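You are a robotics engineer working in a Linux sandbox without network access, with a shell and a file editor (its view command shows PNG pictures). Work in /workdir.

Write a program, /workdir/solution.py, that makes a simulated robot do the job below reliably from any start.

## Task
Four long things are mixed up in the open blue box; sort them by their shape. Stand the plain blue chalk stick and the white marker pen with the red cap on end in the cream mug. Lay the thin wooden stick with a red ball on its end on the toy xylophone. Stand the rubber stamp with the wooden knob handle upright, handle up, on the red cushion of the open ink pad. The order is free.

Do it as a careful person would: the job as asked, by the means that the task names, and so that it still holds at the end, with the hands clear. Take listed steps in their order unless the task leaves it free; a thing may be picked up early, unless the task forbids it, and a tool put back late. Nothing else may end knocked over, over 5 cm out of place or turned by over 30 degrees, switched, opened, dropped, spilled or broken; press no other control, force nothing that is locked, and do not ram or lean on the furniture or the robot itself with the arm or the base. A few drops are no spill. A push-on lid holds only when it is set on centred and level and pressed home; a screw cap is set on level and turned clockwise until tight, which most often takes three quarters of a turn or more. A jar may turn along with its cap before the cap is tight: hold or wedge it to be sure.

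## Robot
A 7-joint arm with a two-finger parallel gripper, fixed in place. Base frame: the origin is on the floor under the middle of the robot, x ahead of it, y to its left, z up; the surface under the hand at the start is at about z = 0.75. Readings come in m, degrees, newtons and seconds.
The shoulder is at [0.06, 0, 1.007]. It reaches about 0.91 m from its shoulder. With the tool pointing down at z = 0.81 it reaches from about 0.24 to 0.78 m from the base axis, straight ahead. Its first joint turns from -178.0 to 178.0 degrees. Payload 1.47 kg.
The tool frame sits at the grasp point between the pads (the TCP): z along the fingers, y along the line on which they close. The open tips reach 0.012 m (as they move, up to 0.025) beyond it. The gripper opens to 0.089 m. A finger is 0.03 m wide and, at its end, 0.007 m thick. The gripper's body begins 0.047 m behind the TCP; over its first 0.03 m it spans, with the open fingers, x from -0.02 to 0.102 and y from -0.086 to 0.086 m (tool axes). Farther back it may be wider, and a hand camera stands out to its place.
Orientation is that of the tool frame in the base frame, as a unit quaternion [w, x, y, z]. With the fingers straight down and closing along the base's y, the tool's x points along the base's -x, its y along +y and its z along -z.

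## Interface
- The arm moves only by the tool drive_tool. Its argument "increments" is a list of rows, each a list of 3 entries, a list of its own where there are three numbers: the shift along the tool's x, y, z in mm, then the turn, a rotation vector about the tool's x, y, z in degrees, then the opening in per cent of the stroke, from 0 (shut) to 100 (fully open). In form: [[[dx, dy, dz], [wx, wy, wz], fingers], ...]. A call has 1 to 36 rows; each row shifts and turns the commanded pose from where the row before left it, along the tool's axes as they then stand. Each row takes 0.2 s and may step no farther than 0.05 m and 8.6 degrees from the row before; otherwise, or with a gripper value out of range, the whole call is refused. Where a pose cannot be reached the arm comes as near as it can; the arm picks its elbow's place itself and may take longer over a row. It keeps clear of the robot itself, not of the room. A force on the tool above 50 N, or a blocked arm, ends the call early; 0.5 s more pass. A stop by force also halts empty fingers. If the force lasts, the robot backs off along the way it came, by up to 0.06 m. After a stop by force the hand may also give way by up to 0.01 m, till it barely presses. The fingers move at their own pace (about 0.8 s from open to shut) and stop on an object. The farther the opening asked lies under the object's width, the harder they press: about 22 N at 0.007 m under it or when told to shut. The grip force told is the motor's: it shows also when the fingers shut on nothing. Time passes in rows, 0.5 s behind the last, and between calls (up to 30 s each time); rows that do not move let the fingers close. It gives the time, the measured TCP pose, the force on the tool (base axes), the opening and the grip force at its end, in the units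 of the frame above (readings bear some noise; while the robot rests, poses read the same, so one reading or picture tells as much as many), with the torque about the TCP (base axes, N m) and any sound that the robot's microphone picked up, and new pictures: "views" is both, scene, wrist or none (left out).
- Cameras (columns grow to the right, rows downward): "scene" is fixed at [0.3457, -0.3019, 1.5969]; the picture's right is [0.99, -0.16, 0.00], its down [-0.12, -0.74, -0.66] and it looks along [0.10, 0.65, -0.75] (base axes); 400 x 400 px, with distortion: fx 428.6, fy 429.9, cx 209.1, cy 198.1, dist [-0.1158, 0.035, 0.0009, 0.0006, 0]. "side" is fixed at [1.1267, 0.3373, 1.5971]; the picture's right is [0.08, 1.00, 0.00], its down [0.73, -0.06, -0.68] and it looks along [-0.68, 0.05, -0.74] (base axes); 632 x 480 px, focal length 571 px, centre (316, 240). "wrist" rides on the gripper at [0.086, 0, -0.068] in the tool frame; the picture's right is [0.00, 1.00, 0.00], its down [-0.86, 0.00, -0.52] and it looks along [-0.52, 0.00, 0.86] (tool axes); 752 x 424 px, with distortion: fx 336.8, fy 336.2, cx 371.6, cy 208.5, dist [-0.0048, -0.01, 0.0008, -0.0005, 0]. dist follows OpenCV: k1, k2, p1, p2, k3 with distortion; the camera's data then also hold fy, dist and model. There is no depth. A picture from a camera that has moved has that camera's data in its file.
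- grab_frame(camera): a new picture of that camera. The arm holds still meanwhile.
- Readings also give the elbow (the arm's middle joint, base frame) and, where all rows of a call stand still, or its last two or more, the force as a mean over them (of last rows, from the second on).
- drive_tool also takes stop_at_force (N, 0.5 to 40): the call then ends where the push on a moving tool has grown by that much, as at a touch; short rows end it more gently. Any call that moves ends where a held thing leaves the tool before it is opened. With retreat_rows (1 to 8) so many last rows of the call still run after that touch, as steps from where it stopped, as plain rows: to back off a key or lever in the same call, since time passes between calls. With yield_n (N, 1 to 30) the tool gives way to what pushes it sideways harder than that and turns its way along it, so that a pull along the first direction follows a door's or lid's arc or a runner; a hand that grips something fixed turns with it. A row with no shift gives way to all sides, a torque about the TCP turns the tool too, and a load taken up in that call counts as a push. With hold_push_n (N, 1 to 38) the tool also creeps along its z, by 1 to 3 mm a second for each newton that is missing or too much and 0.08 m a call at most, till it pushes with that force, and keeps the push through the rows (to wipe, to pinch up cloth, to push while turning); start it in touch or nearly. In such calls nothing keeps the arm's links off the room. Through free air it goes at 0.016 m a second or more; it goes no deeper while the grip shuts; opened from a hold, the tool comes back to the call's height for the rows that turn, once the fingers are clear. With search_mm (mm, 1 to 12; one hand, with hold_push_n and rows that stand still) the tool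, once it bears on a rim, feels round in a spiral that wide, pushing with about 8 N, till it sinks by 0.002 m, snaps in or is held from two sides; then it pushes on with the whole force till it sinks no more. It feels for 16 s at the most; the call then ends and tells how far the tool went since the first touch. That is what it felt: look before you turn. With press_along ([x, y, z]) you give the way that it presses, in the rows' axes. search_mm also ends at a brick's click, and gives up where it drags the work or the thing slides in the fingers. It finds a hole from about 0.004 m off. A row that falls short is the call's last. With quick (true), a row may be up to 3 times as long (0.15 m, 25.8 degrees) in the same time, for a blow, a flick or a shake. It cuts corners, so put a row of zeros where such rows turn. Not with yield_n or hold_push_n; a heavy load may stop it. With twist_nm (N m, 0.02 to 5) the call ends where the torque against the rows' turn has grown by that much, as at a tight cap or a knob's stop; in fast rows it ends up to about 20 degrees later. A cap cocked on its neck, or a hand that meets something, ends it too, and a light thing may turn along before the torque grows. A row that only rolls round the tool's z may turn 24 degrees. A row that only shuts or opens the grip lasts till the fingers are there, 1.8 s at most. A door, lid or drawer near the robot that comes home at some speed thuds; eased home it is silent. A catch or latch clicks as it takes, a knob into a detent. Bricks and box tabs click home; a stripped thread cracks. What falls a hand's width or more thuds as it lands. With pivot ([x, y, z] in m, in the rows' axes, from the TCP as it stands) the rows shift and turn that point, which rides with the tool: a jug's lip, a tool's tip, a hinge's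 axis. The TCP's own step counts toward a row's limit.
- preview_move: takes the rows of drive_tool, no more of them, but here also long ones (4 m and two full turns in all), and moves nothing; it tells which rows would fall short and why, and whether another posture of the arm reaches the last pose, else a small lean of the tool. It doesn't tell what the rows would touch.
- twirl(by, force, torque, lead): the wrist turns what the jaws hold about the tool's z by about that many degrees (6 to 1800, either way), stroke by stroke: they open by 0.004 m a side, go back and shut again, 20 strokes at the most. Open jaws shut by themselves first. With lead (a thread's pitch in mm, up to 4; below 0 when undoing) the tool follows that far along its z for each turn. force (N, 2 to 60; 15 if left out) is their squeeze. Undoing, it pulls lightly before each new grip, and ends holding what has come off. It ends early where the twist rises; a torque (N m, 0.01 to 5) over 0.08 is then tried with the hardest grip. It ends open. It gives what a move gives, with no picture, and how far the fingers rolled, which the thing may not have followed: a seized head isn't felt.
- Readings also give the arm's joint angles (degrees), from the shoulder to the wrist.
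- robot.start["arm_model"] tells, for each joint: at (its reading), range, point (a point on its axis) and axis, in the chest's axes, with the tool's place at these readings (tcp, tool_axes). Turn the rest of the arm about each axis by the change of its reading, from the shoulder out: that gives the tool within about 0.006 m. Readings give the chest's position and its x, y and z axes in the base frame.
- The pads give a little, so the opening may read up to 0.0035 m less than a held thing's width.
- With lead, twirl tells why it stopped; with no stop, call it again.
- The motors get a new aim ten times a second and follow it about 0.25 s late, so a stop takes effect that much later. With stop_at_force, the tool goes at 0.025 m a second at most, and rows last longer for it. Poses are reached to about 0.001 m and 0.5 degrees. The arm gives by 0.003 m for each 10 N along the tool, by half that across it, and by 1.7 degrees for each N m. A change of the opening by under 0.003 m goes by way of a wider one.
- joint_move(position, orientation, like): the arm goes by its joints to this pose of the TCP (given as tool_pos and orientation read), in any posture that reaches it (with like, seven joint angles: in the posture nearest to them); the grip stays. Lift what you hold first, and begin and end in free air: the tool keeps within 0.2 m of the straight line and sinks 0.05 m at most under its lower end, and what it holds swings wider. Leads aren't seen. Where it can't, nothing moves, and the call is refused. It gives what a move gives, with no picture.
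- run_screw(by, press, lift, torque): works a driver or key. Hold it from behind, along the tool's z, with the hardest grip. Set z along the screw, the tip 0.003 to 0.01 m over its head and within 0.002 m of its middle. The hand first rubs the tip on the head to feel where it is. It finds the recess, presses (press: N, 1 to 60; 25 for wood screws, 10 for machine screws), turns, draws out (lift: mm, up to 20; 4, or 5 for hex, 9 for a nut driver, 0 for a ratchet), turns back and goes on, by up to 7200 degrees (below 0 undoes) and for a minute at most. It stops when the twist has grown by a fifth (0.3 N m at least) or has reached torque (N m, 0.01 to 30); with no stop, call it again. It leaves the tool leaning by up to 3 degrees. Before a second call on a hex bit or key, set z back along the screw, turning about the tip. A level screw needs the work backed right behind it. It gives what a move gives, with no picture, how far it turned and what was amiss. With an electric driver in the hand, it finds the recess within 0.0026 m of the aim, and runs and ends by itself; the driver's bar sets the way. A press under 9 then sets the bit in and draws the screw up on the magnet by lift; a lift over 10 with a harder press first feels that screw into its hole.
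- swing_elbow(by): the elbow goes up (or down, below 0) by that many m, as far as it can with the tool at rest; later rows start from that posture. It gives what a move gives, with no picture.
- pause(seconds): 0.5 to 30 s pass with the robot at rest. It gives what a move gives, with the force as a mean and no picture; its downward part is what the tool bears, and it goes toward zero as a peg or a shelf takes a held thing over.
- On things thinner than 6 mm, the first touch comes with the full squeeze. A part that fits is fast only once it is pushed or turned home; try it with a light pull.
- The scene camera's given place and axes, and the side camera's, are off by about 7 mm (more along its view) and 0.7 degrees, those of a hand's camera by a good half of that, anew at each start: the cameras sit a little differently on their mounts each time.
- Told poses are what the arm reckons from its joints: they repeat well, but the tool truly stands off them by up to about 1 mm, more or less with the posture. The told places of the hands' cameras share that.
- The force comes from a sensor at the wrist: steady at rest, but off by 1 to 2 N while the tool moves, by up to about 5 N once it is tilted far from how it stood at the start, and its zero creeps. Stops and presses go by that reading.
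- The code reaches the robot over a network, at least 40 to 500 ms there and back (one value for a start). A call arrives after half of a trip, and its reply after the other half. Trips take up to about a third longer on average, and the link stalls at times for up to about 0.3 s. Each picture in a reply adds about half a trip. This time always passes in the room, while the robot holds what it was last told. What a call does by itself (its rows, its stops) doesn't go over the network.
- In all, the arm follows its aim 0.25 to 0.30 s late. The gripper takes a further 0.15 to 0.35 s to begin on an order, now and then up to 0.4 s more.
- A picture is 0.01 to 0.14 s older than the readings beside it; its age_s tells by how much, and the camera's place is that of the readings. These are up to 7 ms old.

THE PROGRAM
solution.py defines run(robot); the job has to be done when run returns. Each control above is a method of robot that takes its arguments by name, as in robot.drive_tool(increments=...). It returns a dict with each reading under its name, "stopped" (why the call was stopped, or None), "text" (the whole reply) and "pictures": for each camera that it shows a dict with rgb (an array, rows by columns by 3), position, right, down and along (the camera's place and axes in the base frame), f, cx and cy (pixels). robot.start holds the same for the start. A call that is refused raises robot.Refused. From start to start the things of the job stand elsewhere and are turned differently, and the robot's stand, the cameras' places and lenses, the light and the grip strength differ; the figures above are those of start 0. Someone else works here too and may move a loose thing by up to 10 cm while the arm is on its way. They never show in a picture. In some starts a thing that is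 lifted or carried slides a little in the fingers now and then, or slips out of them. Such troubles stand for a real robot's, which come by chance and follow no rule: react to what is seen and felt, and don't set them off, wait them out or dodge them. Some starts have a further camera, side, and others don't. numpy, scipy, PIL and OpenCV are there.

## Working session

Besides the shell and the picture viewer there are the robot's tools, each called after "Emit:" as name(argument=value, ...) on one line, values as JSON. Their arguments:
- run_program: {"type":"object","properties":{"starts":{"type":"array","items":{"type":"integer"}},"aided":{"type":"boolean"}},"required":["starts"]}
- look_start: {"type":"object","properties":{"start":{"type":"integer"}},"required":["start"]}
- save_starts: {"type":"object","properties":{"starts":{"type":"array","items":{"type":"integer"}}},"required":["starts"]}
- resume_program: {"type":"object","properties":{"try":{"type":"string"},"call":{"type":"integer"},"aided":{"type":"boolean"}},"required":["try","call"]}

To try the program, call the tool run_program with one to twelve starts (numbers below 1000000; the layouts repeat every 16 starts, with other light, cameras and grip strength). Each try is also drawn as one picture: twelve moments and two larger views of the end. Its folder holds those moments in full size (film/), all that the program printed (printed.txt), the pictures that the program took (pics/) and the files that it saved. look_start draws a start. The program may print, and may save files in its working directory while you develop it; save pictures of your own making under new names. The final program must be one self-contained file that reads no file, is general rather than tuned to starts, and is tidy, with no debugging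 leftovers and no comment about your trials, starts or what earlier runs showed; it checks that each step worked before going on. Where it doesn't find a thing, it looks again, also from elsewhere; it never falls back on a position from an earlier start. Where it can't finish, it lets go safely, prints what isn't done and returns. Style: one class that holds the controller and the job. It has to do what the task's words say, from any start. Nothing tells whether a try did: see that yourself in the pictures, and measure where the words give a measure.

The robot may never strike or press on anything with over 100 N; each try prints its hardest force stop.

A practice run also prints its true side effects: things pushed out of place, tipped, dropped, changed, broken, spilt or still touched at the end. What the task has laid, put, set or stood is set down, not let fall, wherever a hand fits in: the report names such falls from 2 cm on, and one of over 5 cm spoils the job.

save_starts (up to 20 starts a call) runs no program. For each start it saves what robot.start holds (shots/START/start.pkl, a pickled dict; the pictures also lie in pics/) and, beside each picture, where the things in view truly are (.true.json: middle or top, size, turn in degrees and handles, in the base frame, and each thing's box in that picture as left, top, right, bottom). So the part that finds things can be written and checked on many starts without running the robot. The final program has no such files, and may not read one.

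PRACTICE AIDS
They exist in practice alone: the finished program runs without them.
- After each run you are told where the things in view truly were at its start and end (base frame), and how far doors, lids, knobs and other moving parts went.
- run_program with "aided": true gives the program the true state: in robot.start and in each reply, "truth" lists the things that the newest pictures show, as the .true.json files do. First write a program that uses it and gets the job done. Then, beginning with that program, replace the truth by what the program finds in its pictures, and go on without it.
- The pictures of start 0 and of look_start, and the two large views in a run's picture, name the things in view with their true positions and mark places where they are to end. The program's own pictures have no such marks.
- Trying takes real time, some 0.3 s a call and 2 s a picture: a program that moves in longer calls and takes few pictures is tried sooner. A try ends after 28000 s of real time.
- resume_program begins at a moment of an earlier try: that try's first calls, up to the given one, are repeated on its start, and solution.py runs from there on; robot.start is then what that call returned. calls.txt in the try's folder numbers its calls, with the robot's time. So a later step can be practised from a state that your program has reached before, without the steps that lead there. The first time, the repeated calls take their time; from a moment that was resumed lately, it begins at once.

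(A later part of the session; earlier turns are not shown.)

View /workdir/dev/v.png

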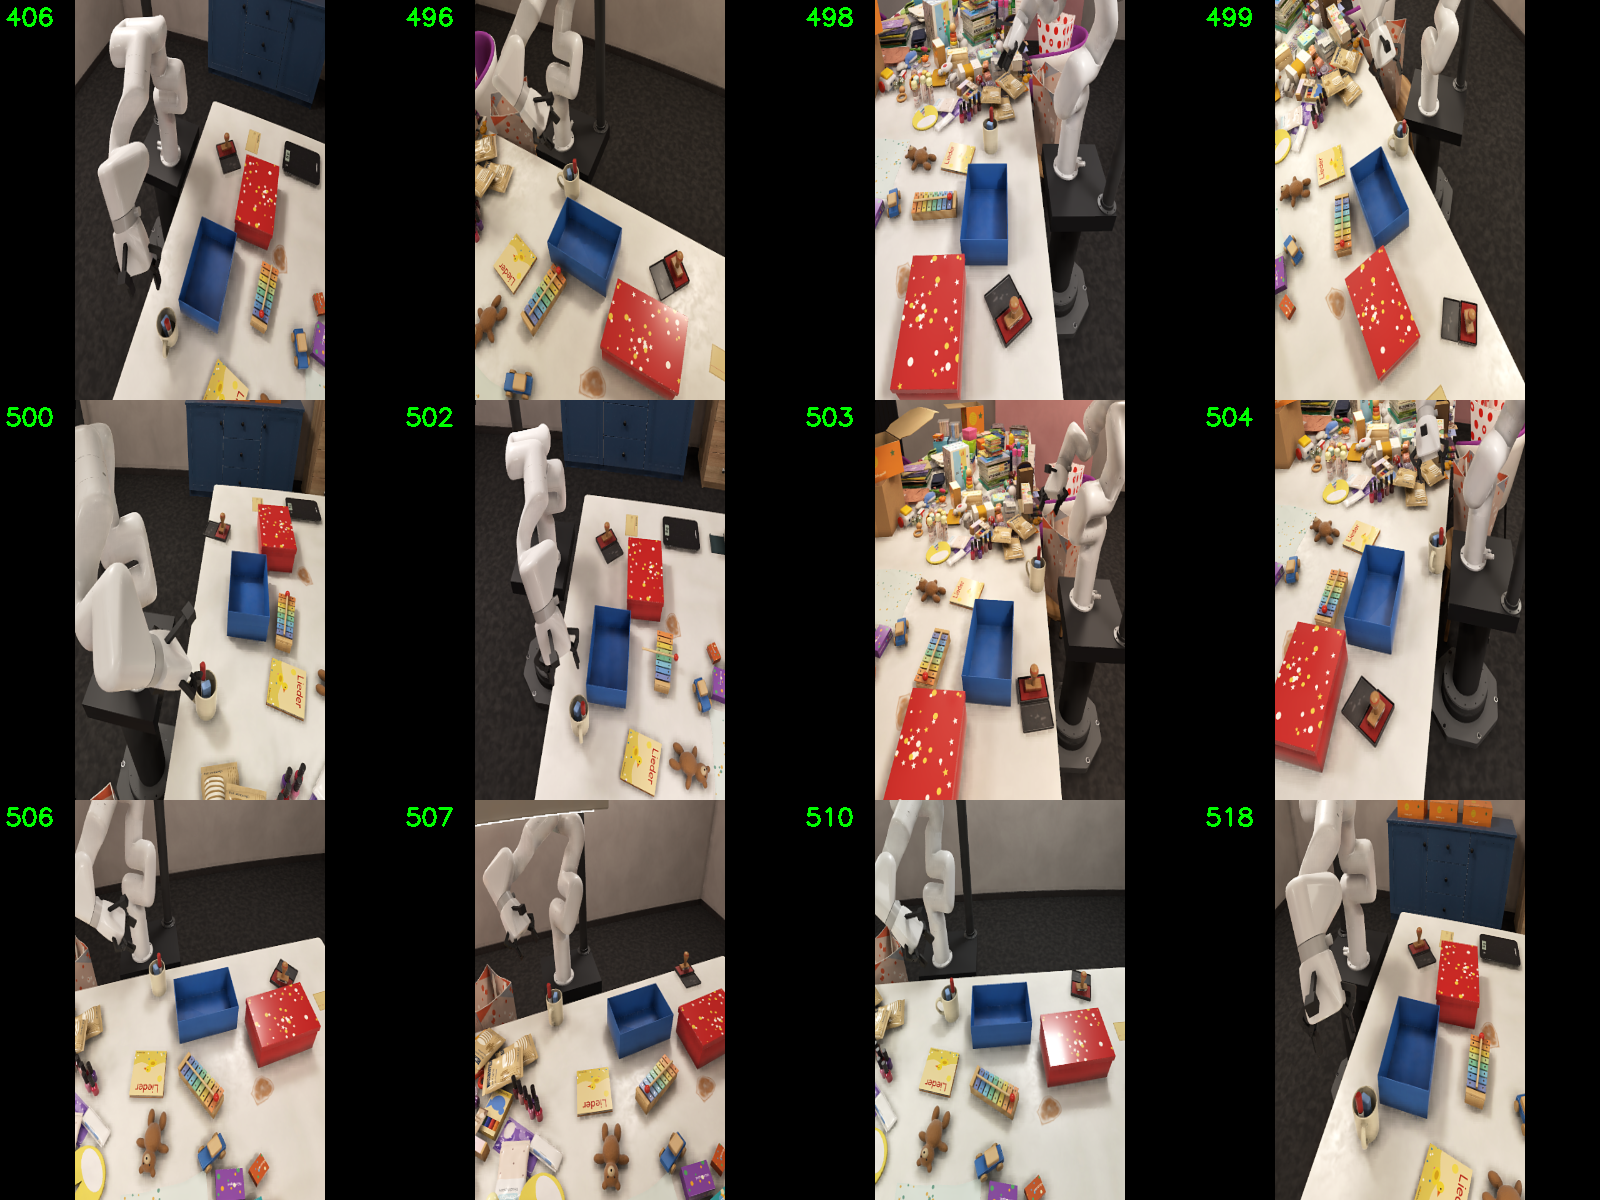

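Emit:
run_program(starts=[7001,7005,7007,7009,7012,7013,7014,7011,7004,7008,7015,7010])

```text
start 7001: the program ran to its end; ended at 466 s after 203 calls; force stops 0; side effects: none; picture: runs/035_start7001/film.png
truly, at the start (base frame, m): chalk stick middle [0.535, 0.225, 0.802], turned -90.0 degrees; mug top [0.404, 0.056, 0.757], turned -83.0 degrees; rubber stamp middle [0.47, 0.215, 0.793], turned -90.0 degrees; ink pad top [0.415, 0.627, 0.764], turned -108.0 degrees; marker pen middle [0.5, 0.3, 0.763], turned 0.0 degrees; xylophone mallet middle [0.5, 0.372, 0.765], turned -32.0 degrees; toy xylophone middle [0.748, 0.261, 0.771], turned -111.0 degrees; ink pad middle [0.449, 0.616, 0.758], turned -108.0 degrees
truly, at the end (base frame, m): chalk stick middle [0.407, 0.051, 0.805], turned -69.0 degrees; rubber stamp middle [0.413, 0.628, 0.803], turned 71.0 degrees; ink pad top [0.415, 0.627, 0.764], turned -108.0 degrees; marker pen middle [0.4, 0.073, 0.824], turned -65.0 degrees; xylophone mallet middle [0.743, 0.266, 0.802], turned -22.0 degrees; toy xylophone middle [0.748, 0.261, 0.771], turned -111.0 degrees; mug middle [0.406, 0.038, 0.797], turned -83.0 degrees; song book middle [0.661, 0.02, 0.756], turned -102.0 degrees; nail polish bottle cap middle [0.631, -0.217, 0.795], turned -90.0 degrees; rice cake bag middle [0.436, -0.289, 0.764], turned -167.0 degrees; nail polish bottle cap middle [0.625, -0.247, 0.795], turned -90.0 degrees; nail polish bottle cap middle [0.601, -0.268, 0.795], turned -90.0 degrees; nail polish bottle cap middle [0.577, -0.289, 0.795], turned -90.0 degrees; nail polish bottle middle [0.631, -0.217, 0.786], turned -90.0 degrees; nail polish bottle cap middle [0.673, -0.205, 0.795],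 turned -90.0 degrees; nail polish bottle cap middle [0.658, -0.232, 0.795], turned -90.0 degrees
truly, parts that move: rear wheels turns from 0 (shut) to 360 (open) degrees: -0 at the start, -0 to -0 on the way, -0 at the end; front wheels turns from 0 (shut) to 360 (open) degrees: -0 at the start, -0 to -0 on the way, -0 at the end; kitchen scale tare button slides from 0 (shut) to 2 (open) mm: -0 at the start, -0 to -0 on the way, -0 at the end
all four things are in their places

start 7005: the program ran to its end; ended at 441 s after 198 calls; force stops 0; side effects: none; picture: runs/035_start7005/film.png
truly, at the start (base frame, m): chalk stick middle [0.485, 0.175, 0.802], turned -90.0 degrees; mug top [0.333, -0.018, 0.757], turned -16.0 degrees; rubber stamp middle [0.42, 0.165, 0.793], turned -90.0 degrees; ink pad top [0.291, 0.584, 0.764], turned -45.0 degrees; marker pen middle [0.45, 0.25, 0.763], turned 0.0 degrees; xylophone mallet middle [0.45, 0.322, 0.765], turned -32.0 degrees; toy xylophone middle [0.702, 0.295, 0.771], turned 146.0 degrees; gift box middle [0.45, 0.25, 0.798], turned -90.0 degrees; ink pad middle [0.316, 0.61, 0.758], turned -45.0 degrees
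truly, at the end (base frame, m): chalk stick middle [0.333, -0.024, 0.805], turned -82.0 degrees; mug top [0.333, -0.018, 0.757], turned -16.0 degrees; rubber stamp middle [0.291, 0.583, 0.803], turned -45.0 degrees; ink pad top [0.291, 0.584, 0.764], turned -45.0 degrees; marker pen middle [0.325, 0.0, 0.824], turned -87.0 degrees; xylophone mallet middle [0.704, 0.3, 0.802], turned -123.0 degrees; toy xylophone middle [0.702, 0.295, 0.771], turned 146.0 degrees; mug middle [0.35, -0.023, 0.797], turned -16.0 degrees; rice cake bag middle [0.386, -0.339, 0.764], turned -167.0 degrees; nail polish bottle cap middle [0.581, -0.267, 0.795], turned -90.0 degrees; nail polish bottle cap middle [0.527, -0.339, 0.795], turned -90.0 degrees; nail polish bottle cap middle [0.551, -0.318, 0.795], turned -90.0 degrees; nail polish bottle cap middle [0.575, -0.297, 0.795], turned -90.0 degrees; rice cake bag middle [0.452, -0.39, 0.791], turned 179.0 degrees; nail polish bottle middle [0.581, -0.267, 0.786], turned -90.0 degrees; song book middle [0.611, -0.03, 0.756], turned -102.0 degrees
truly, parts that move: rear wheels turns from 0 (shut) to 360 (open) degrees: -0 at the start, -0 to -0 on the way, -0 at the end; front wheels turns from 0 (shut) to 360 (open) degrees: -0 at the start, -0 to -0 on the way, -0 at the end
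all four things are in their places

start 7007: the program ran to its end; ended at 452 s after 212 calls; force stops 0; side effects: none; picture: runs/035_start7007/film.png
truly, at the start (base frame, m): chalk stick middle [0.485, 0.225, 0.802], turned -90.0 degrees; mug top [0.252, 0.006, 0.757], turned 55.0 degrees; rubber stamp middle [0.42, 0.215, 0.793], turned -90.0 degrees; ink pad top [0.324, 0.665, 0.764], turned -41.0 degrees; marker pen middle [0.45, 0.3, 0.763], turned 0.0 degrees; xylophone mallet middle [0.45, 0.372, 0.765], turned -32.0 degrees; toy xylophone middle [0.703, 0.371, 0.771], turned -100.0 degrees; mug middle [0.262, 0.021, 0.797], turned 55.0 degrees; gift box middle [0.45, 0.3, 0.798], turned -90.0 degrees; song book middle [0.611, 0.02, 0.756], turned -102.0 degrees
truly, at the end (base frame, m): chalk stick middle [0.252, 0.012, 0.805], turned -105.0 degrees; mug top [0.252, 0.006, 0.757], turned 55.0 degrees; rubber stamp middle [0.323, 0.662, 0.803], turned 138.0 degrees; ink pad top [0.325, 0.665, 0.764], turned -41.0 degrees; marker pen middle [0.251, -0.011, 0.824], turned 134.0 degrees; xylophone mallet middle [0.695, 0.371, 0.802], turned 170.0 degrees; toy xylophone middle [0.703, 0.371, 0.771], turned -100.0 degrees; mug middle [0.262, 0.021, 0.797], turned 55.0 degrees; rice cake bag middle [0.386, -0.289, 0.764], turned -167.0 degrees; rice cake bag middle [0.452, -0.34, 0.791], turned 179.0 degrees; nail polish bottle cap middle [0.527, -0.289, 0.795], turned -90.0 degrees; nail polish bottle cap middle [0.551, -0.268, 0.795], turned -90.0 degrees; nail polish bottle cap middle [0.581, -0.217, 0.795], turned -90.0 degrees; nail polish bottle middle [0.527, -0.289, 0.786], turned -90.0 degrees; rice cake bag middle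 [0.33, -0.439, 0.783], turned -134.0 degrees; nail polish bottle cap middle [0.575, -0.247, 0.795], turned -90.0 degrees
truly, parts that move: rear wheels turns from 0 (shut) to 360 (open) degrees: -0 at the start, -0 to -0 on the way, -0 at the end; front wheels turns from 0 (shut) to 360 (open) degrees: -0 at the start, -0 to -0 on the way, -0 at the end
all four things are in their places

start 7009: the program ran to its end; ended at 506 s after 213 calls; force stops 0; side effects: none; picture: runs/035_start7009/film.png
truly, at the start (base frame, m): chalk stick middle [0.535, 0.225, 0.802], turned -90.0 degrees; mug top [0.313, 0.221, 0.757], turned -40.0 degrees; rubber stamp middle [0.47, 0.215, 0.793], turned -90.0 degrees; ink pad top [0.371, 0.696, 0.764], turned -81.0 degrees; marker pen middle [0.5, 0.3, 0.763], turned 0.0 degrees; xylophone mallet middle [0.5, 0.372, 0.765], turned -32.0 degrees; toy xylophone middle [0.74, 0.318, 0.771], turned 84.0 degrees; mug middle [0.327, 0.209, 0.797], turned -40.0 degrees
truly, at the end (base frame, m): chalk stick middle [0.319, 0.219, 0.805], turned -21.0 degrees; rubber stamp middle [0.371, 0.695, 0.803], turned 98.0 degrees; ink pad top [0.371, 0.696, 0.764], turned -81.0 degrees; marker pen middle [0.292, 0.228, 0.824], turned -77.0 degrees; xylophone mallet middle [0.742, 0.317, 0.802], turned 173.0 degrees; toy xylophone middle [0.74, 0.318, 0.771], turned 84.0 degrees; mug middle [0.327, 0.209, 0.797], turned -40.0 degrees; gift box middle [0.5, 0.3, 0.798], turned -90.0 degrees; song book middle [0.661, 0.02, 0.756], turned -102.0 degrees
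truly, parts that move: rear wheels turns from 0 (shut) to 360 (open) degrees: -0 at the start, -0 to -0 on the way, -0 at the end; front wheels turns from 0 (shut) to 360 (open) degrees: -0 at the start, -0 to -0 on the way, -0 at the end
setback: the marker has moved
all four things are in their places

start 7012: the program ran to its end; ended at 510 s after 199 calls; force stops 0; side effects: none; picture: runs/035_start7012/film.png
truly, at the start (base frame, m): chalk stick middle [0.535, 0.225, 0.802], turned -90.0 degrees; mug top [0.354, -0.068, 0.757], turned 176.0 degrees; rubber stamp middle [0.47, 0.215, 0.793], turned -90.0 degrees; ink pad top [0.349, 0.677, 0.764], turned 77.0 degrees; marker pen middle [0.5, 0.3, 0.763], turned 0.0 degrees; xylophone mallet middle [0.5, 0.372, 0.765], turned -32.0 degrees; toy xylophone middle [0.671, 0.234, 0.771], turned 170.0 degrees; mug middle [0.336, -0.067, 0.797], turned 176.0 degrees; song book middle [0.661, 0.02, 0.756], turned -102.0 degrees; nail polish bottle cap middle [0.631, -0.217, 0.795], turned -90.0 degrees; nail polish bottle cap middle [0.673, -0.205, 0.795], turned -90.0 degrees; nail polish bottle cap middle [0.625, -0.247, 0.795], turned -90.0 degrees; nail polish bottle cap middle [0.601, -0.268, 0.795], turned -90.0 degrees; nail polish bottle cap middle [0.658, -0.232, 0.795], turned -90.0 degrees; nail polish bottle middle [0.631, -0.217, 0.786], turned -90.0 degrees; gift box middle [0.5, 0.3, 0.798], turned -90.0 degrees
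truly, at the end (base frame, m): chalk stick middle [0.356, -0.073, 0.805], turned -63.0 degrees; mug top [0.354, -0.068, 0.757], turned 176.0 degrees; rubber stamp middle [0.349, 0.677, 0.803], turned 76.0 degrees; ink pad top [0.349, 0.677, 0.764], turned 77.0 degrees; marker pen middle [0.345, -0.051, 0.824], turned -43.0 degrees; xylophone mallet middle [0.671, 0.24, 0.801], turned 79.0 degrees; toy xylophone middle [0.671, 0.234, 0.771], turned 170.0 degrees; mug middle [0.336, -0.067, 0.797], turned 176.0 degrees; rice cake bag middle [0.436, -0.289, 0.764], turned -167.0 degrees; rice cake bag middle [0.502, -0.34, 0.791], turned 179.0 degrees; nail polish bottle cap middle [0.577, -0.289, 0.795], turned -90.0 degrees; rice cake bag middle [0.38, -0.439, 0.783], turned -134.0 degrees; nail polish bottle cap middle [0.601, -0.268, 0.795], turned -90.0 degrees; nail polish bottle middle [0.577, -0.289, 0.786], turned -90.0 degrees; nail polish bottle cap middle [0.631, -0.217, 0.795], turned -90.0 degrees; nail polish bottle cap middle [0.625, -0.247, 0.795], turned -90.0 degrees
truly, parts that move: rear wheels turns from 0 (shut) to 360 (open) degrees: -0 at the start, -0 to -0 on the way, -0 at the end; front wheels turns from 0 (shut) to 360 (open) degrees: -0 at the start, -0 to -0 on the way, -0 at the end
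all four things are in their places

start 7013: the program ran to its end; ended at 486 s after 205 calls; force stops 0; side effects: none; picture: runs/035_start7013/film.png
truly, at the start (base frame, m): chalk stick middle [0.485, 0.175, 0.802], turned -90.0 degrees; mug top [0.389, -0.079, 0.757], turned -104.0 degrees; rubber stamp middle [0.42, 0.165, 0.793], turned -90.0 degrees; ink pad top [0.365, 0.662, 0.764], turned -166.0 degrees; marker pen middle [0.45, 0.25, 0.763], turned 0.0 degrees; xylophone mallet middle [0.45, 0.322, 0.765], turned -32.0 degrees; toy xylophone middle [0.708, 0.191, 0.771], turned 87.0 degrees; mug middle [0.385, -0.096, 0.797], turned -104.0 degrees; gift box middle [0.45, 0.25, 0.798], turned -90.0 degrees; song book middle [0.611, -0.03, 0.756], turned -102.0 degrees
truly, at the end (base frame, m): chalk stick middle [0.391, -0.084, 0.805], turned -78.0 degrees; mug top [0.389, -0.079, 0.757], turned -104.0 degrees; rubber stamp middle [0.364, 0.661, 0.803], turned 12.0 degrees; ink pad top [0.365, 0.662, 0.764], turned -166.0 degrees; marker pen middle [0.389, -0.056, 0.824], turned -116.0 degrees; xylophone mallet middle [0.713, 0.192, 0.801], turned -4.0 degrees; toy xylophone middle [0.708, 0.191, 0.771], turned 87.0 degrees; mug middle [0.385, -0.096, 0.797], turned -104.0 degrees; rice cake bag middle [0.386, -0.339, 0.764], turned -167.0 degrees; nail polish bottle cap middle [0.581, -0.267, 0.795], turned -90.0 degrees; nail polish bottle cap middle [0.527, -0.339, 0.795], turned -90.0 degrees; nail polish bottle cap middle [0.551, -0.318, 0.795], turned -90.0 degrees; nail polish bottle cap middle [0.575, -0.297, 0.795], turned -90.0 degrees; rice cake bag middle [0.452, -0.39, 0.791], turned 179.0 degrees;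 nail polish bottle middle [0.581, -0.267, 0.786], turned -90.0 degrees; nail polish bottle middle [0.527, -0.339, 0.786], turned -90.0 degrees
truly, parts that move: rear wheels turns from 0 (shut) to 360 (open) degrees: -0 at the start, -0 to -0 on the way, -0 at the end; front wheels turns from 0 (shut) to 360 (open) degrees: -0 at the start, -0 to -0 on the way, -0 at the end; kitchen scale tare button slides from 0 (shut) to 2 (open) mm: -0 at the start, -0 to -0 on the way, -0 at the end
all four things are in their places

start 7014: the program ran to its end; ended at 471 s after 216 calls; force stops 0; side effects: none; picture: runs/035_start7014/film.png
truly, at the start (base frame, m): chalk stick middle [0.485, -0.475, 0.802], turned -90.0 degrees; rubber stamp middle [0.42, -0.485, 0.793], turned -90.0 degrees; ink pad top [0.375, 0.127, 0.764], turned -144.0 degrees; marker pen middle [0.45, -0.4, 0.763], turned 0.0 degrees; xylophone mallet middle [0.45, -0.328, 0.765], turned -32.0 degrees; toy xylophone middle [0.701, -0.372, 0.771], turned 175.0 degrees; ink pad middle [0.396, 0.098, 0.758], turned -144.0 degrees; gift box lid middle [0.599, -0.08, 0.839], turned -88.0 degrees; gift box middle [0.599, -0.08, 0.798], turned -88.0 degrees; packing card middle [0.52, 0.24, 0.75], turned -90.0 degrees
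truly, at the end (base frame, m): chalk stick middle [0.346, -0.601, 0.805], turned -105.0 degrees; mug top [0.345, -0.607, 0.757], turned -75.0 degrees; rubber stamp middle [0.374, 0.127, 0.803], turned -143.0 degrees; ink pad top [0.375, 0.127, 0.764], turned -144.0 degrees; marker pen middle [0.341, -0.627, 0.824], turned 65.0 degrees; xylophone mallet middle [0.704, -0.365, 0.802], turned -96.0 degrees; toy xylophone middle [0.701, -0.372, 0.771], turned 175.0 degrees; mug middle [0.35, -0.624, 0.797], turned -75.0 degrees; gift box middle [0.45, -0.4, 0.798], turned -90.0 degrees; song book middle [0.611, -0.68, 0.756], turned -102.0 degrees
truly, parts that move: rear wheels turns from 0 (shut) to 360 (open) degrees: -0 at the start, -0 to -0 on the way, -0 at the end; front wheels turns from 0 (shut) to 360 (open) degrees: -0 at the start, -0 to -0 on the way, -0 at the end; kitchen scale tare button slides from 0 (shut) to 2 (open) mm: -0 at the start, -0 to -0 on the way, -0 at the end
setback: the marker has moved
all four things are in their places

start 7011: the program ran to its end; ended at 480 s after 222 calls; force stops 0; side effects: none; picture: runs/035_start7011/film.png
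truly, at the start (base frame, m): chalk stick middle [0.537, -0.219, 0.802], turned -135.0 degrees; mug top [0.318, -0.099, 0.757], turned -56.0 degrees; rubber stamp middle [0.484, -0.18, 0.793], turned -135.0 degrees; ink pad top [0.825, 0.325, 0.764], turned -175.0 degrees; marker pen middle [0.566, -0.141, 0.763], turned -45.0 degrees; xylophone mallet middle [0.617, -0.091, 0.765], turned -77.0 degrees; toy xylophone middle [0.683, -0.287, 0.771], turned 115.0 degrees; mug middle [0.328, -0.114, 0.797], turned -56.0 degrees; gift box middle [0.566, -0.141, 0.798], turned -135.0 degrees
truly, at the end (base frame, m): chalk stick middle [0.317, -0.105, 0.805], turned -108.0 degrees; rubber stamp middle [0.821, 0.327, 0.803], turned 18.0 degrees; ink pad top [0.825, 0.325, 0.764], turned -175.0 degrees; marker pen middle [0.32, -0.079, 0.824], turned -141.0 degrees; xylophone mallet middle [0.688, -0.284, 0.801], turned 22.0 degrees; toy xylophone middle [0.683, -0.287, 0.771], turned 115.0 degrees; mug middle [0.328, -0.114, 0.797], turned -56.0 degrees; gift box middle [0.566, -0.141, 0.798], turned -135.0 degrees; song book middle [0.482, -0.453, 0.756], turned -147.0 degrees
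truly, parts that move: rear wheels turns from 0 (shut) to 360 (open) degrees: -0 at the start, -0 to -0 on the way, -0 at the end; front wheels turns from 0 (shut) to 360 (open) degrees: -0 at the start, -0 to -0 on the way, -0 at the end; kitchen scale tare button slides from 0 (shut) to 2 (open) mm: -0 at the start, -0 to -0 on the way, -0 at the end
all four things are in their places

start 7004: the program ran to its end; ended at 498 s after 217 calls; force stops 0; side effects: none; picture: runs/035_start7004/film.png
truly, at the start (base frame, m): chalk stick middle [0.485, 0.225, 0.802], turned -90.0 degrees; rubber stamp middle [0.42, 0.215, 0.793], turned -90.0 degrees; ink pad top [0.272, 0.532, 0.764], turned -105.0 degrees; marker pen middle [0.45, 0.3, 0.763], turned 0.0 degrees; xylophone mallet middle [0.45, 0.372, 0.765], turned -32.0 degrees; toy xylophone middle [0.719, 0.264, 0.771], turned -92.0 degrees; mug middle [0.312, 0.076, 0.797], turned -158.0 degrees; nail polish bottle cap middle [0.581, -0.217, 0.795], turned -90.0 degrees; nail polish bottle cap middle [0.575, -0.247, 0.795], turned -90.0 degrees; nail polish bottle cap middle [0.551, -0.268, 0.795], turned -90.0 degrees; nail polish bottle cap middle [0.527, -0.289, 0.795], turned -90.0 degrees; nail polish bottle cap middle [0.623, -0.205, 0.795], turned -90.0 degrees; nail polish bottle cap middle [0.608, -0.232, 0.795], turned -90.0 degrees; nail polish bottle middle [0.581, -0.217, 0.786], turned -90.0 degrees; rice cake bag middle [0.386, -0.289, 0.764], turned -167.0 degrees; nail polish bottle middle [0.575, -0.247, 0.786], turned -90.0 degrees
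truly, at the end (base frame, m): chalk stick middle [0.331, 0.078, 0.805], turned -63.0 degrees; rubber stamp middle [0.271, 0.532, 0.803], turned -106.0 degrees; ink pad top [0.272, 0.532, 0.764], turned -105.0 degrees; marker pen middle [0.32, 0.1, 0.824], turned -59.0 degrees; xylophone mallet middle [0.712, 0.265, 0.802], turned 178.0 degrees; toy xylophone middle [0.719, 0.264, 0.771], turned -92.0 degrees; mug middle [0.312, 0.076, 0.797], turned -158.0 degrees; song book middle [0.611, 0.02, 0.756], turned -102.0 degrees; gift box middle [0.45, 0.3, 0.798], turned -90.0 degrees; nail polish bottle cap middle [0.581, -0.217, 0.795], turned -90.0 degrees; rice cake bag middle [0.386, -0.289, 0.764], turned -167.0 degrees; nail polish bottle cap middle [0.575, -0.247, 0.795], turned -90.0 degrees; nail polish bottle cap middle [0.551, -0.268, 0.795], turned -90.0 degrees; nail polish bottle cap middle [0.527, -0.289, 0.795], turned -90.0 degrees; nail polish bottle middle [0.581, -0.217, 0.786], turned -90.0 degrees; nail polish bottle cap middle [0.623, -0.205, 0.795], turned -90.0 degrees
truly, parts that move: rear wheels turns from 0 (shut) to 360 (open) degrees: -0 at the start, -0 to -0 on the way, -0 at the end; front wheels turns from 0 (shut) to 360 (open) degrees: -0 at the start, -0 to -0 on the way, -0 at the end
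setback: the marker has moved
all four things are in their places

start 7008: the program ran to its end; ended at 454 s after 205 calls; force stops 0; side effects: none; picture: runs/035_start7008/film.png
truly, at the start (base frame, m): chalk stick middle [0.485, 0.275, 0.802], turned -90.0 degrees; mug top [0.271, 0.18, 0.757], turned -74.0 degrees; rubber stamp middle [0.42, 0.265, 0.793], turned -90.0 degrees; ink pad top [0.34, 0.74, 0.764], turned -135.0 degrees; marker pen middle [0.45, 0.35, 0.763], turned 0.0 degrees; xylophone mallet middle [0.45, 0.422, 0.765], turned -32.0 degrees; toy xylophone middle [0.653, 0.26, 0.771], turned -105.0 degrees; mug middle [0.276, 0.163, 0.797], turned -74.0 degrees; gift box middle [0.45, 0.35, 0.798], turned -90.0 degrees
truly, at the end (base frame, m): chalk stick middle [0.276, 0.176, 0.805], turned -40.0 degrees; mug top [0.271, 0.18, 0.757], turned -74.0 degrees; rubber stamp middle [0.339, 0.739, 0.803], turned -136.0 degrees; ink pad top [0.34, 0.74, 0.764], turned -135.0 degrees; marker pen middle [0.256, 0.197, 0.824], turned -91.0 degrees; xylophone mallet middle [0.647, 0.263, 0.802], turned -16.0 degrees; toy xylophone middle [0.653, 0.26, 0.771], turned -105.0 degrees; mug middle [0.276, 0.163, 0.797], turned -74.0 degrees; gift box middle [0.45, 0.35, 0.798], turned -90.0 degrees; song book middle [0.611, 0.07, 0.756], turned -102.0 degrees; rice cake bag middle [0.386, -0.239, 0.764], turned -167.0 degrees; nail polish bottle cap middle [0.581, -0.167, 0.795], turned -90.0 degrees
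truly, parts that move: rear wheels turns from 0 (shut) to 360 (open) degrees: -0 at the start, -0 to -0 on the way, -0 at the end; front wheels turns from 0 (shut) to 360 (open) degrees: -0 at the start, -0 to -0 on the way, -0 at the end
all four things are in their places

start 7015: the program ran to its end; ended at 443 s after 204 calls; force stops 0; side effects: none; picture: runs/035_start7015/film.png
truly, at the start (base frame, m): chalk stick middle [0.535, 0.225, 0.802], turned -90.0 degrees; mug top [0.296, -0.047, 0.757], turned -37.0 degrees; rubber stamp middle [0.47, 0.215, 0.793], turned -90.0 degrees; ink pad top [0.332, 0.387, 0.764], turned 10.0 degrees; marker pen middle [0.5, 0.3, 0.763], turned 0.0 degrees; xylophone mallet middle [0.5, 0.372, 0.765], turned -32.0 degrees; toy xylophone middle [0.734, 0.332, 0.771], turned 174.0 degrees; ink pad middle [0.326, 0.423, 0.758], turned 10.0 degrees
truly, at the end (base frame, m): chalk stick middle [0.296, -0.053, 0.805], turned -101.0 degrees; mug top [0.296, -0.047, 0.757], turned -37.0 degrees; rubber stamp middle [0.332, 0.387, 0.803], turned 8.0 degrees; ink pad top [0.332, 0.387, 0.764], turned 10.0 degrees; marker pen middle [0.295, -0.026, 0.824], turned -115.0 degrees; xylophone mallet middle [0.728, 0.338, 0.801], turned 83.0 degrees; toy xylophone middle [0.734, 0.332, 0.771], turned 174.0 degrees; mug middle [0.31, -0.058, 0.797], turned -37.0 degrees; rice cake bag middle [0.436, -0.289, 0.764], turned -167.0 degrees; rice cake bag middle [0.502, -0.34, 0.791], turned 179.0 degrees; rice cake bag middle [0.38, -0.439, 0.783], turned -134.0 degrees; nail polish bottle cap middle [0.577, -0.289, 0.795], turned -90.0 degrees; bath crayon pack middle [0.332, -0.453, 0.759], turned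 -155.0 degrees; nail polish bottle cap middle [0.601, -0.268, 0.795], turned -90.0 degrees; nail polish bottle middle [0.577, -0.289, 0.786], turned -90.0 degrees; nail polish bottle cap middle [0.631, -0.217, 0.795], turned -90.0 degrees
truly, parts that move: rear wheels turns from 0 (shut) to 360 (open) degrees: -0 at the start, -0 to -0 on the way, -0 at the end; front wheels turns from 0 (shut) to 360 (open) degrees: -0 at the start, -0 to -0 on the way, -0 at the end
all four things are in their places

start 7010: the program ran to its end; ended at 2591 s after 1105 calls; force stops 0; side effects: none; picture: runs/035_start7010/film.png
truly, at the start (base frame, m): chalk stick middle [0.485, 0.175, 0.802], turned -90.0 degrees; mug top [0.446, -0.09, 0.757], turned -78.0 degrees; rubber stamp middle [0.42, 0.165, 0.793], turned -90.0 degrees; ink pad top [0.347, 0.535, 0.764], turned -148.0 degrees; marker pen middle [0.45, 0.25, 0.763], turned 0.0 degrees; xylophone mallet middle [0.45, 0.322, 0.765], turned -32.0 degrees; toy xylophone middle [0.681, 0.202, 0.771], turned 94.0 degrees; mug middle [0.45, -0.108, 0.797], turned -78.0 degrees; nail polish bottle cap middle [0.581, -0.267, 0.795], turned -90.0 degrees; song book middle [0.611, -0.03, 0.756], turned -102.0 degrees; nail polish bottle cap middle [0.575, -0.297, 0.795], turned -90.0 degrees; nail polish bottle cap middle [0.623, -0.255, 0.795], turned -90.0 degrees; nail polish bottle cap middle [0.551, -0.318, 0.795], turned -90.0 degrees; nail polish bottle cap middle [0.527, -0.339, 0.795], turned -90.0 degrees; nail polish bottle cap middle [0.608, -0.282, 0.795], turned -90.0 degrees; nail polish bottle middle [0.581, -0.267, 0.786], turned -90.0 degrees
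truly, at the end (base frame, m): chalk stick middle [0.485, 0.175, 0.802], turned -90.0 degrees; rubber stamp middle [0.345, 0.536, 0.803], turned -148.0 degrees; ink pad top [0.347, 0.535, 0.764], turned -148.0 degrees; marker pen middle [0.45, 0.25, 0.763], turned 0.0 degrees; xylophone mallet middle [0.45, 0.322, 0.765], turned -32.0 degrees; toy xylophone middle [0.681, 0.202, 0.771], turned 94.0 degrees; nail polish bottle cap middle [0.623, -0.255, 0.795], turned -90.0 degrees; nail polish bottle cap middle [0.581, -0.267, 0.795], turned -90.0 degrees; nail polish bottle cap middle [0.608, -0.282, 0.795], turned -90.0 degrees; nail polish bottle cap middle [0.575, -0.297, 0.795], turned -90.0 degrees; nail polish bottle cap middle [0.551, -0.318, 0.795], turned -90.0 degrees; nail polish bottle middle [0.623, -0.255, 0.786], turned -90.0 degrees; nail polish bottle middle [0.581, -0.267, 0.786], turned -90.0 degrees; nail polish bottle cap middle [0.527, -0.339, 0.795], turned -90.0 degrees; nail polish bottle middle [0.608, -0.282, 0.786], turned -90.0 degrees; mug middle [0.45, -0.108, 0.797], turned -78.0 degrees
truly, parts that move: rear wheels turns from 0 (shut) to 360 (open) degrees: -0 at the start, -0 to -0 on the way, -0 at the end; front wheels turns from 0 (shut) to 360 (open) degrees: -0 at the start, -0 to -0 on the way, -0 at the end; kitchen scale tare button slides from 0 (shut) to 2 (open) mm: -0 at the start, -0 to -0 on the way, -0 at the end
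the chalk is not to be seen
the stamp is not to be seen
the mallet is not to be seen
the chalk is not to be seen
the stamp is not to be seen
the mallet is not to be seen
the chalk is not to be seen
the stamp is not to be seen
the mallet is not to be seen
the chalk is not to be seen
the stamp is not to be seen
the mallet is not to be seen
the chalk is not to be seen
the mallet is not to be seen
the mug is not to be seen
not done: chalk, mallet, marker
```

```bash
cd /workdir; ls runs | tail -15; cat runs/035_start7010/printed.txt | head -60; ls runs/035_start7010 runs/035_start7010/pics | head -80
```

```text
034_start507
034_start510
034_start518
035_start7001
035_start7004
035_start7005
035_start7007
035_start7008
035_start7009
035_start7010
035_start7011
035_start7012
035_start7013
035_start7014
035_start7015
the chalk is not to be seen
the stamp is not to be seen
the mallet is not to be seen
the chalk is not to be seen
the stamp is not to be seen
the mallet is not to be seen
the chalk is not to be seen
the stamp is not to be seen
the mallet is not to be seen
the chalk is not to be seen
the stamp is not to be seen
the mallet is not to be seen
the chalk is not to be seen
the mallet is not to be seen
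the mug is not to be seen
not done: chalk, mallet, marker
runs/035_start7010:
calls.txt
film
film.png
pics
printed.txt
solution.py

runs/035_start7010/pics:
000_scene.json
000_scene.png
000_side.json
000_side.png
000_wrist.json
000_wrist.png
002_wrist.json
002_wrist.png
005_wrist.json
005_wrist.png
008_wrist.json
008_wrist.png
010_wrist.json
010_wrist.png
013_wrist.json
013_wrist.png
015_wrist.json
015_wrist.png
019_wrist.json
019_wrist.png
021_wrist.json
021_wrist.png
024_wrist.json
024_wrist.png
027_wrist.json
027_wrist.png
029_wrist.json
029_wrist.png
032_wrist.json
032_wrist.png
034_wrist.json
034_wrist.png
037_wrist.json
037_wrist.png
040_wrist.json
040_wrist.png
043_wrist.json
043_wrist.png
045_wrist.json
045_wrist.png
048_wrist.json
048_wrist.png
050_wrist.json
050_wrist.png
053_wrist.json
053_wrist.png
055_wrist.json
055_wrist.png
058_wrist.json
058_wrist.png
060_wrist.json
060_wrist.png
063_wrist.json
063_wrist.png
066_wrist.json
066_wrist.png
068_wrist.json
068_wrist.png
071_wrist.json
071_wrist.png
075_wrist.json
075_wrist.png
077_wrist.json
077_wrist.png
080_wrist.json
080_wrist.png
082_wrist.json
082_wrist.png
085_wrist.json
085_wrist.png
087_wrist.json
```

```bash
cd /workdir; wc -l src/*.py; cat dev/rp.py; cat dev/u2.py; cat dev/pics.py; cat dev/build.sh
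```

```text
    8 src/0_doc.py
  123 src/a_geo.py
  119 src/b_things.py
  361 src/c_vision.py
  122 src/d_arm.py
  283 src/e_plan.py
  547 src/f_job.py
 1563 total
from lib import *
import os
def pictures(run):
    """the wrist views of an unaided run, with told camera poses"""
    out={}; white=None; mount=None
    for f in sorted(glob.glob(f'/workdir/runs/{run}/pics/*_wrist.png')):
        n=int(os.path.basename(f)[:3]); p=json.load(open(f[:-3]+'json')); p['rgb']=cv2.imread(f)[:,:,::-1].copy()
        white=table_white(p['rgb'],white); out[n]=(p,white)
    return out
def vw(P,n,opening=STROKE):
    p,w=P[n]; v=make_view(p,w,told_pose(p)); v.tool=v.pose@invert(M0)
    return masked(v,[carry(v.tool,b) for b in finger_bodies(opening)])
def calibrated(run,ns=None):
    P=pictures(run); al=sorted(P)
    if ns is None: ns=al[3:10]
    V=[vw(P,n) for n in ns]
    pose=best_of(search(V[:4],BOX,around(np.zeros(3),0.9),TABLE,BOX.rests))[0]
    C,pose=fit_camera(V,BOX.parts,pose)
    def get(n,opening=STROKE):
        v=vw(P,n,opening); v.pose=v.pose@C; return v
    S=Sorter.__new__(Sorter); S.poses={BOX.name:pose}; S.traces={}; S.load=None; S.clutter=0; S.setbacks={}
    return P,get,S,C
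from rp import *
P,get,S,C=calibrated('032_start311'); print(C[:3,3],np.degrees(turning(np.eye(4),C)))
c=np.array([0.296,-0.047,0.8])
print(S.find([get(32),get(35)],MUG,around(c,0.2)), S.poses['mug'][:3,3])
def rep(ns,item):
    V=[get(n) for n in ns]; pose,score=S.best_sighting(V,item,around(c,0.2))
    print(ns,item.name,round(score,2),carry(pose,item.middle[None])[0],pose[:3,2], np.round(likeness([S.unhidden(v,item,MUG) for v in V],item.parts,pose),2))
    if score>SURE[item.name]: S.note(item,pose)
    return V,pose
rep((98,101),CHALK); rep((257,259),MARKER)
ims=[]
for ns in ((257,259),(263,267),(269,271),(273,277)):
    V,pose=rep(ns,CHALK)
    for v in S.views_of(V,CHALK):
        u=project(v,(c+0.04*UP)[None])[0].astype(int); k=4
        im=draw(v,[(CHALK.parts,pose),(MARKER.parts,S.poses['marker'])],k); m=cv2.resize((colour_map(v,'chalk')*v.clear*200+v.clear*55).astype(np.uint8),None,fx=k,fy=k)
        sl=np.s_[(u[1]-45)*k:(u[1]+45)*k,(u[0]-45)*k:(u[0]+45)*k]
        ims.append(np.hstack([im[sl],cv2.cvtColor(m[sl],cv2.COLOR_GRAY2BGR)]))
        t=project(v,carry(S.poses['chalk'],np.array([[0,0,0.096],[0,0,0]])))
        print('   hsv',sample(v.hsv,t).round(2).tolist())
cv2.imwrite('v1.png',np.vstack([np.hstack(ims[i:i+2]) for i in range(0,8,2)]))
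import cv2,glob,numpy as np,os,sys
run,a,b=sys.argv[1],int(sys.argv[2]),int(sys.argv[3]); step=int(sys.argv[4]) if len(sys.argv)>4 else 1
fs=[f for f in sorted(glob.glob(f'/workdir/runs/{run}/pics/*_wrist.png')) if a<=int(os.path.basename(f)[:3])<=b][::step]
ims=[]
for f in fs[:20]:
    im=cv2.resize(cv2.imread(f),(376,212),interpolation=cv2.INTER_AREA); cv2.putText(im,os.path.basename(f)[:3],(5,20),0,.7,(0,255,0),2); ims.append(im)
while len(ims)%4: ims.append(0*ims[0])
cv2.imwrite('/workdir/dev/v1.png',np.vstack([np.hstack(ims[i:i+4]) for i in range(0,len(ims),4)])); print(len(fs))
#!/bin/bash
# build.sh final | debug [mischief seed]
cd /workdir; cat src/[0-9a-f]_*.py > solution.py
[ $1 = debug ] && sed "s/__VERBOSE__/${2:-0}/" dev/debug.py >> solution.py
python3 -m py_compile solution.py && wc -l solution.py
```

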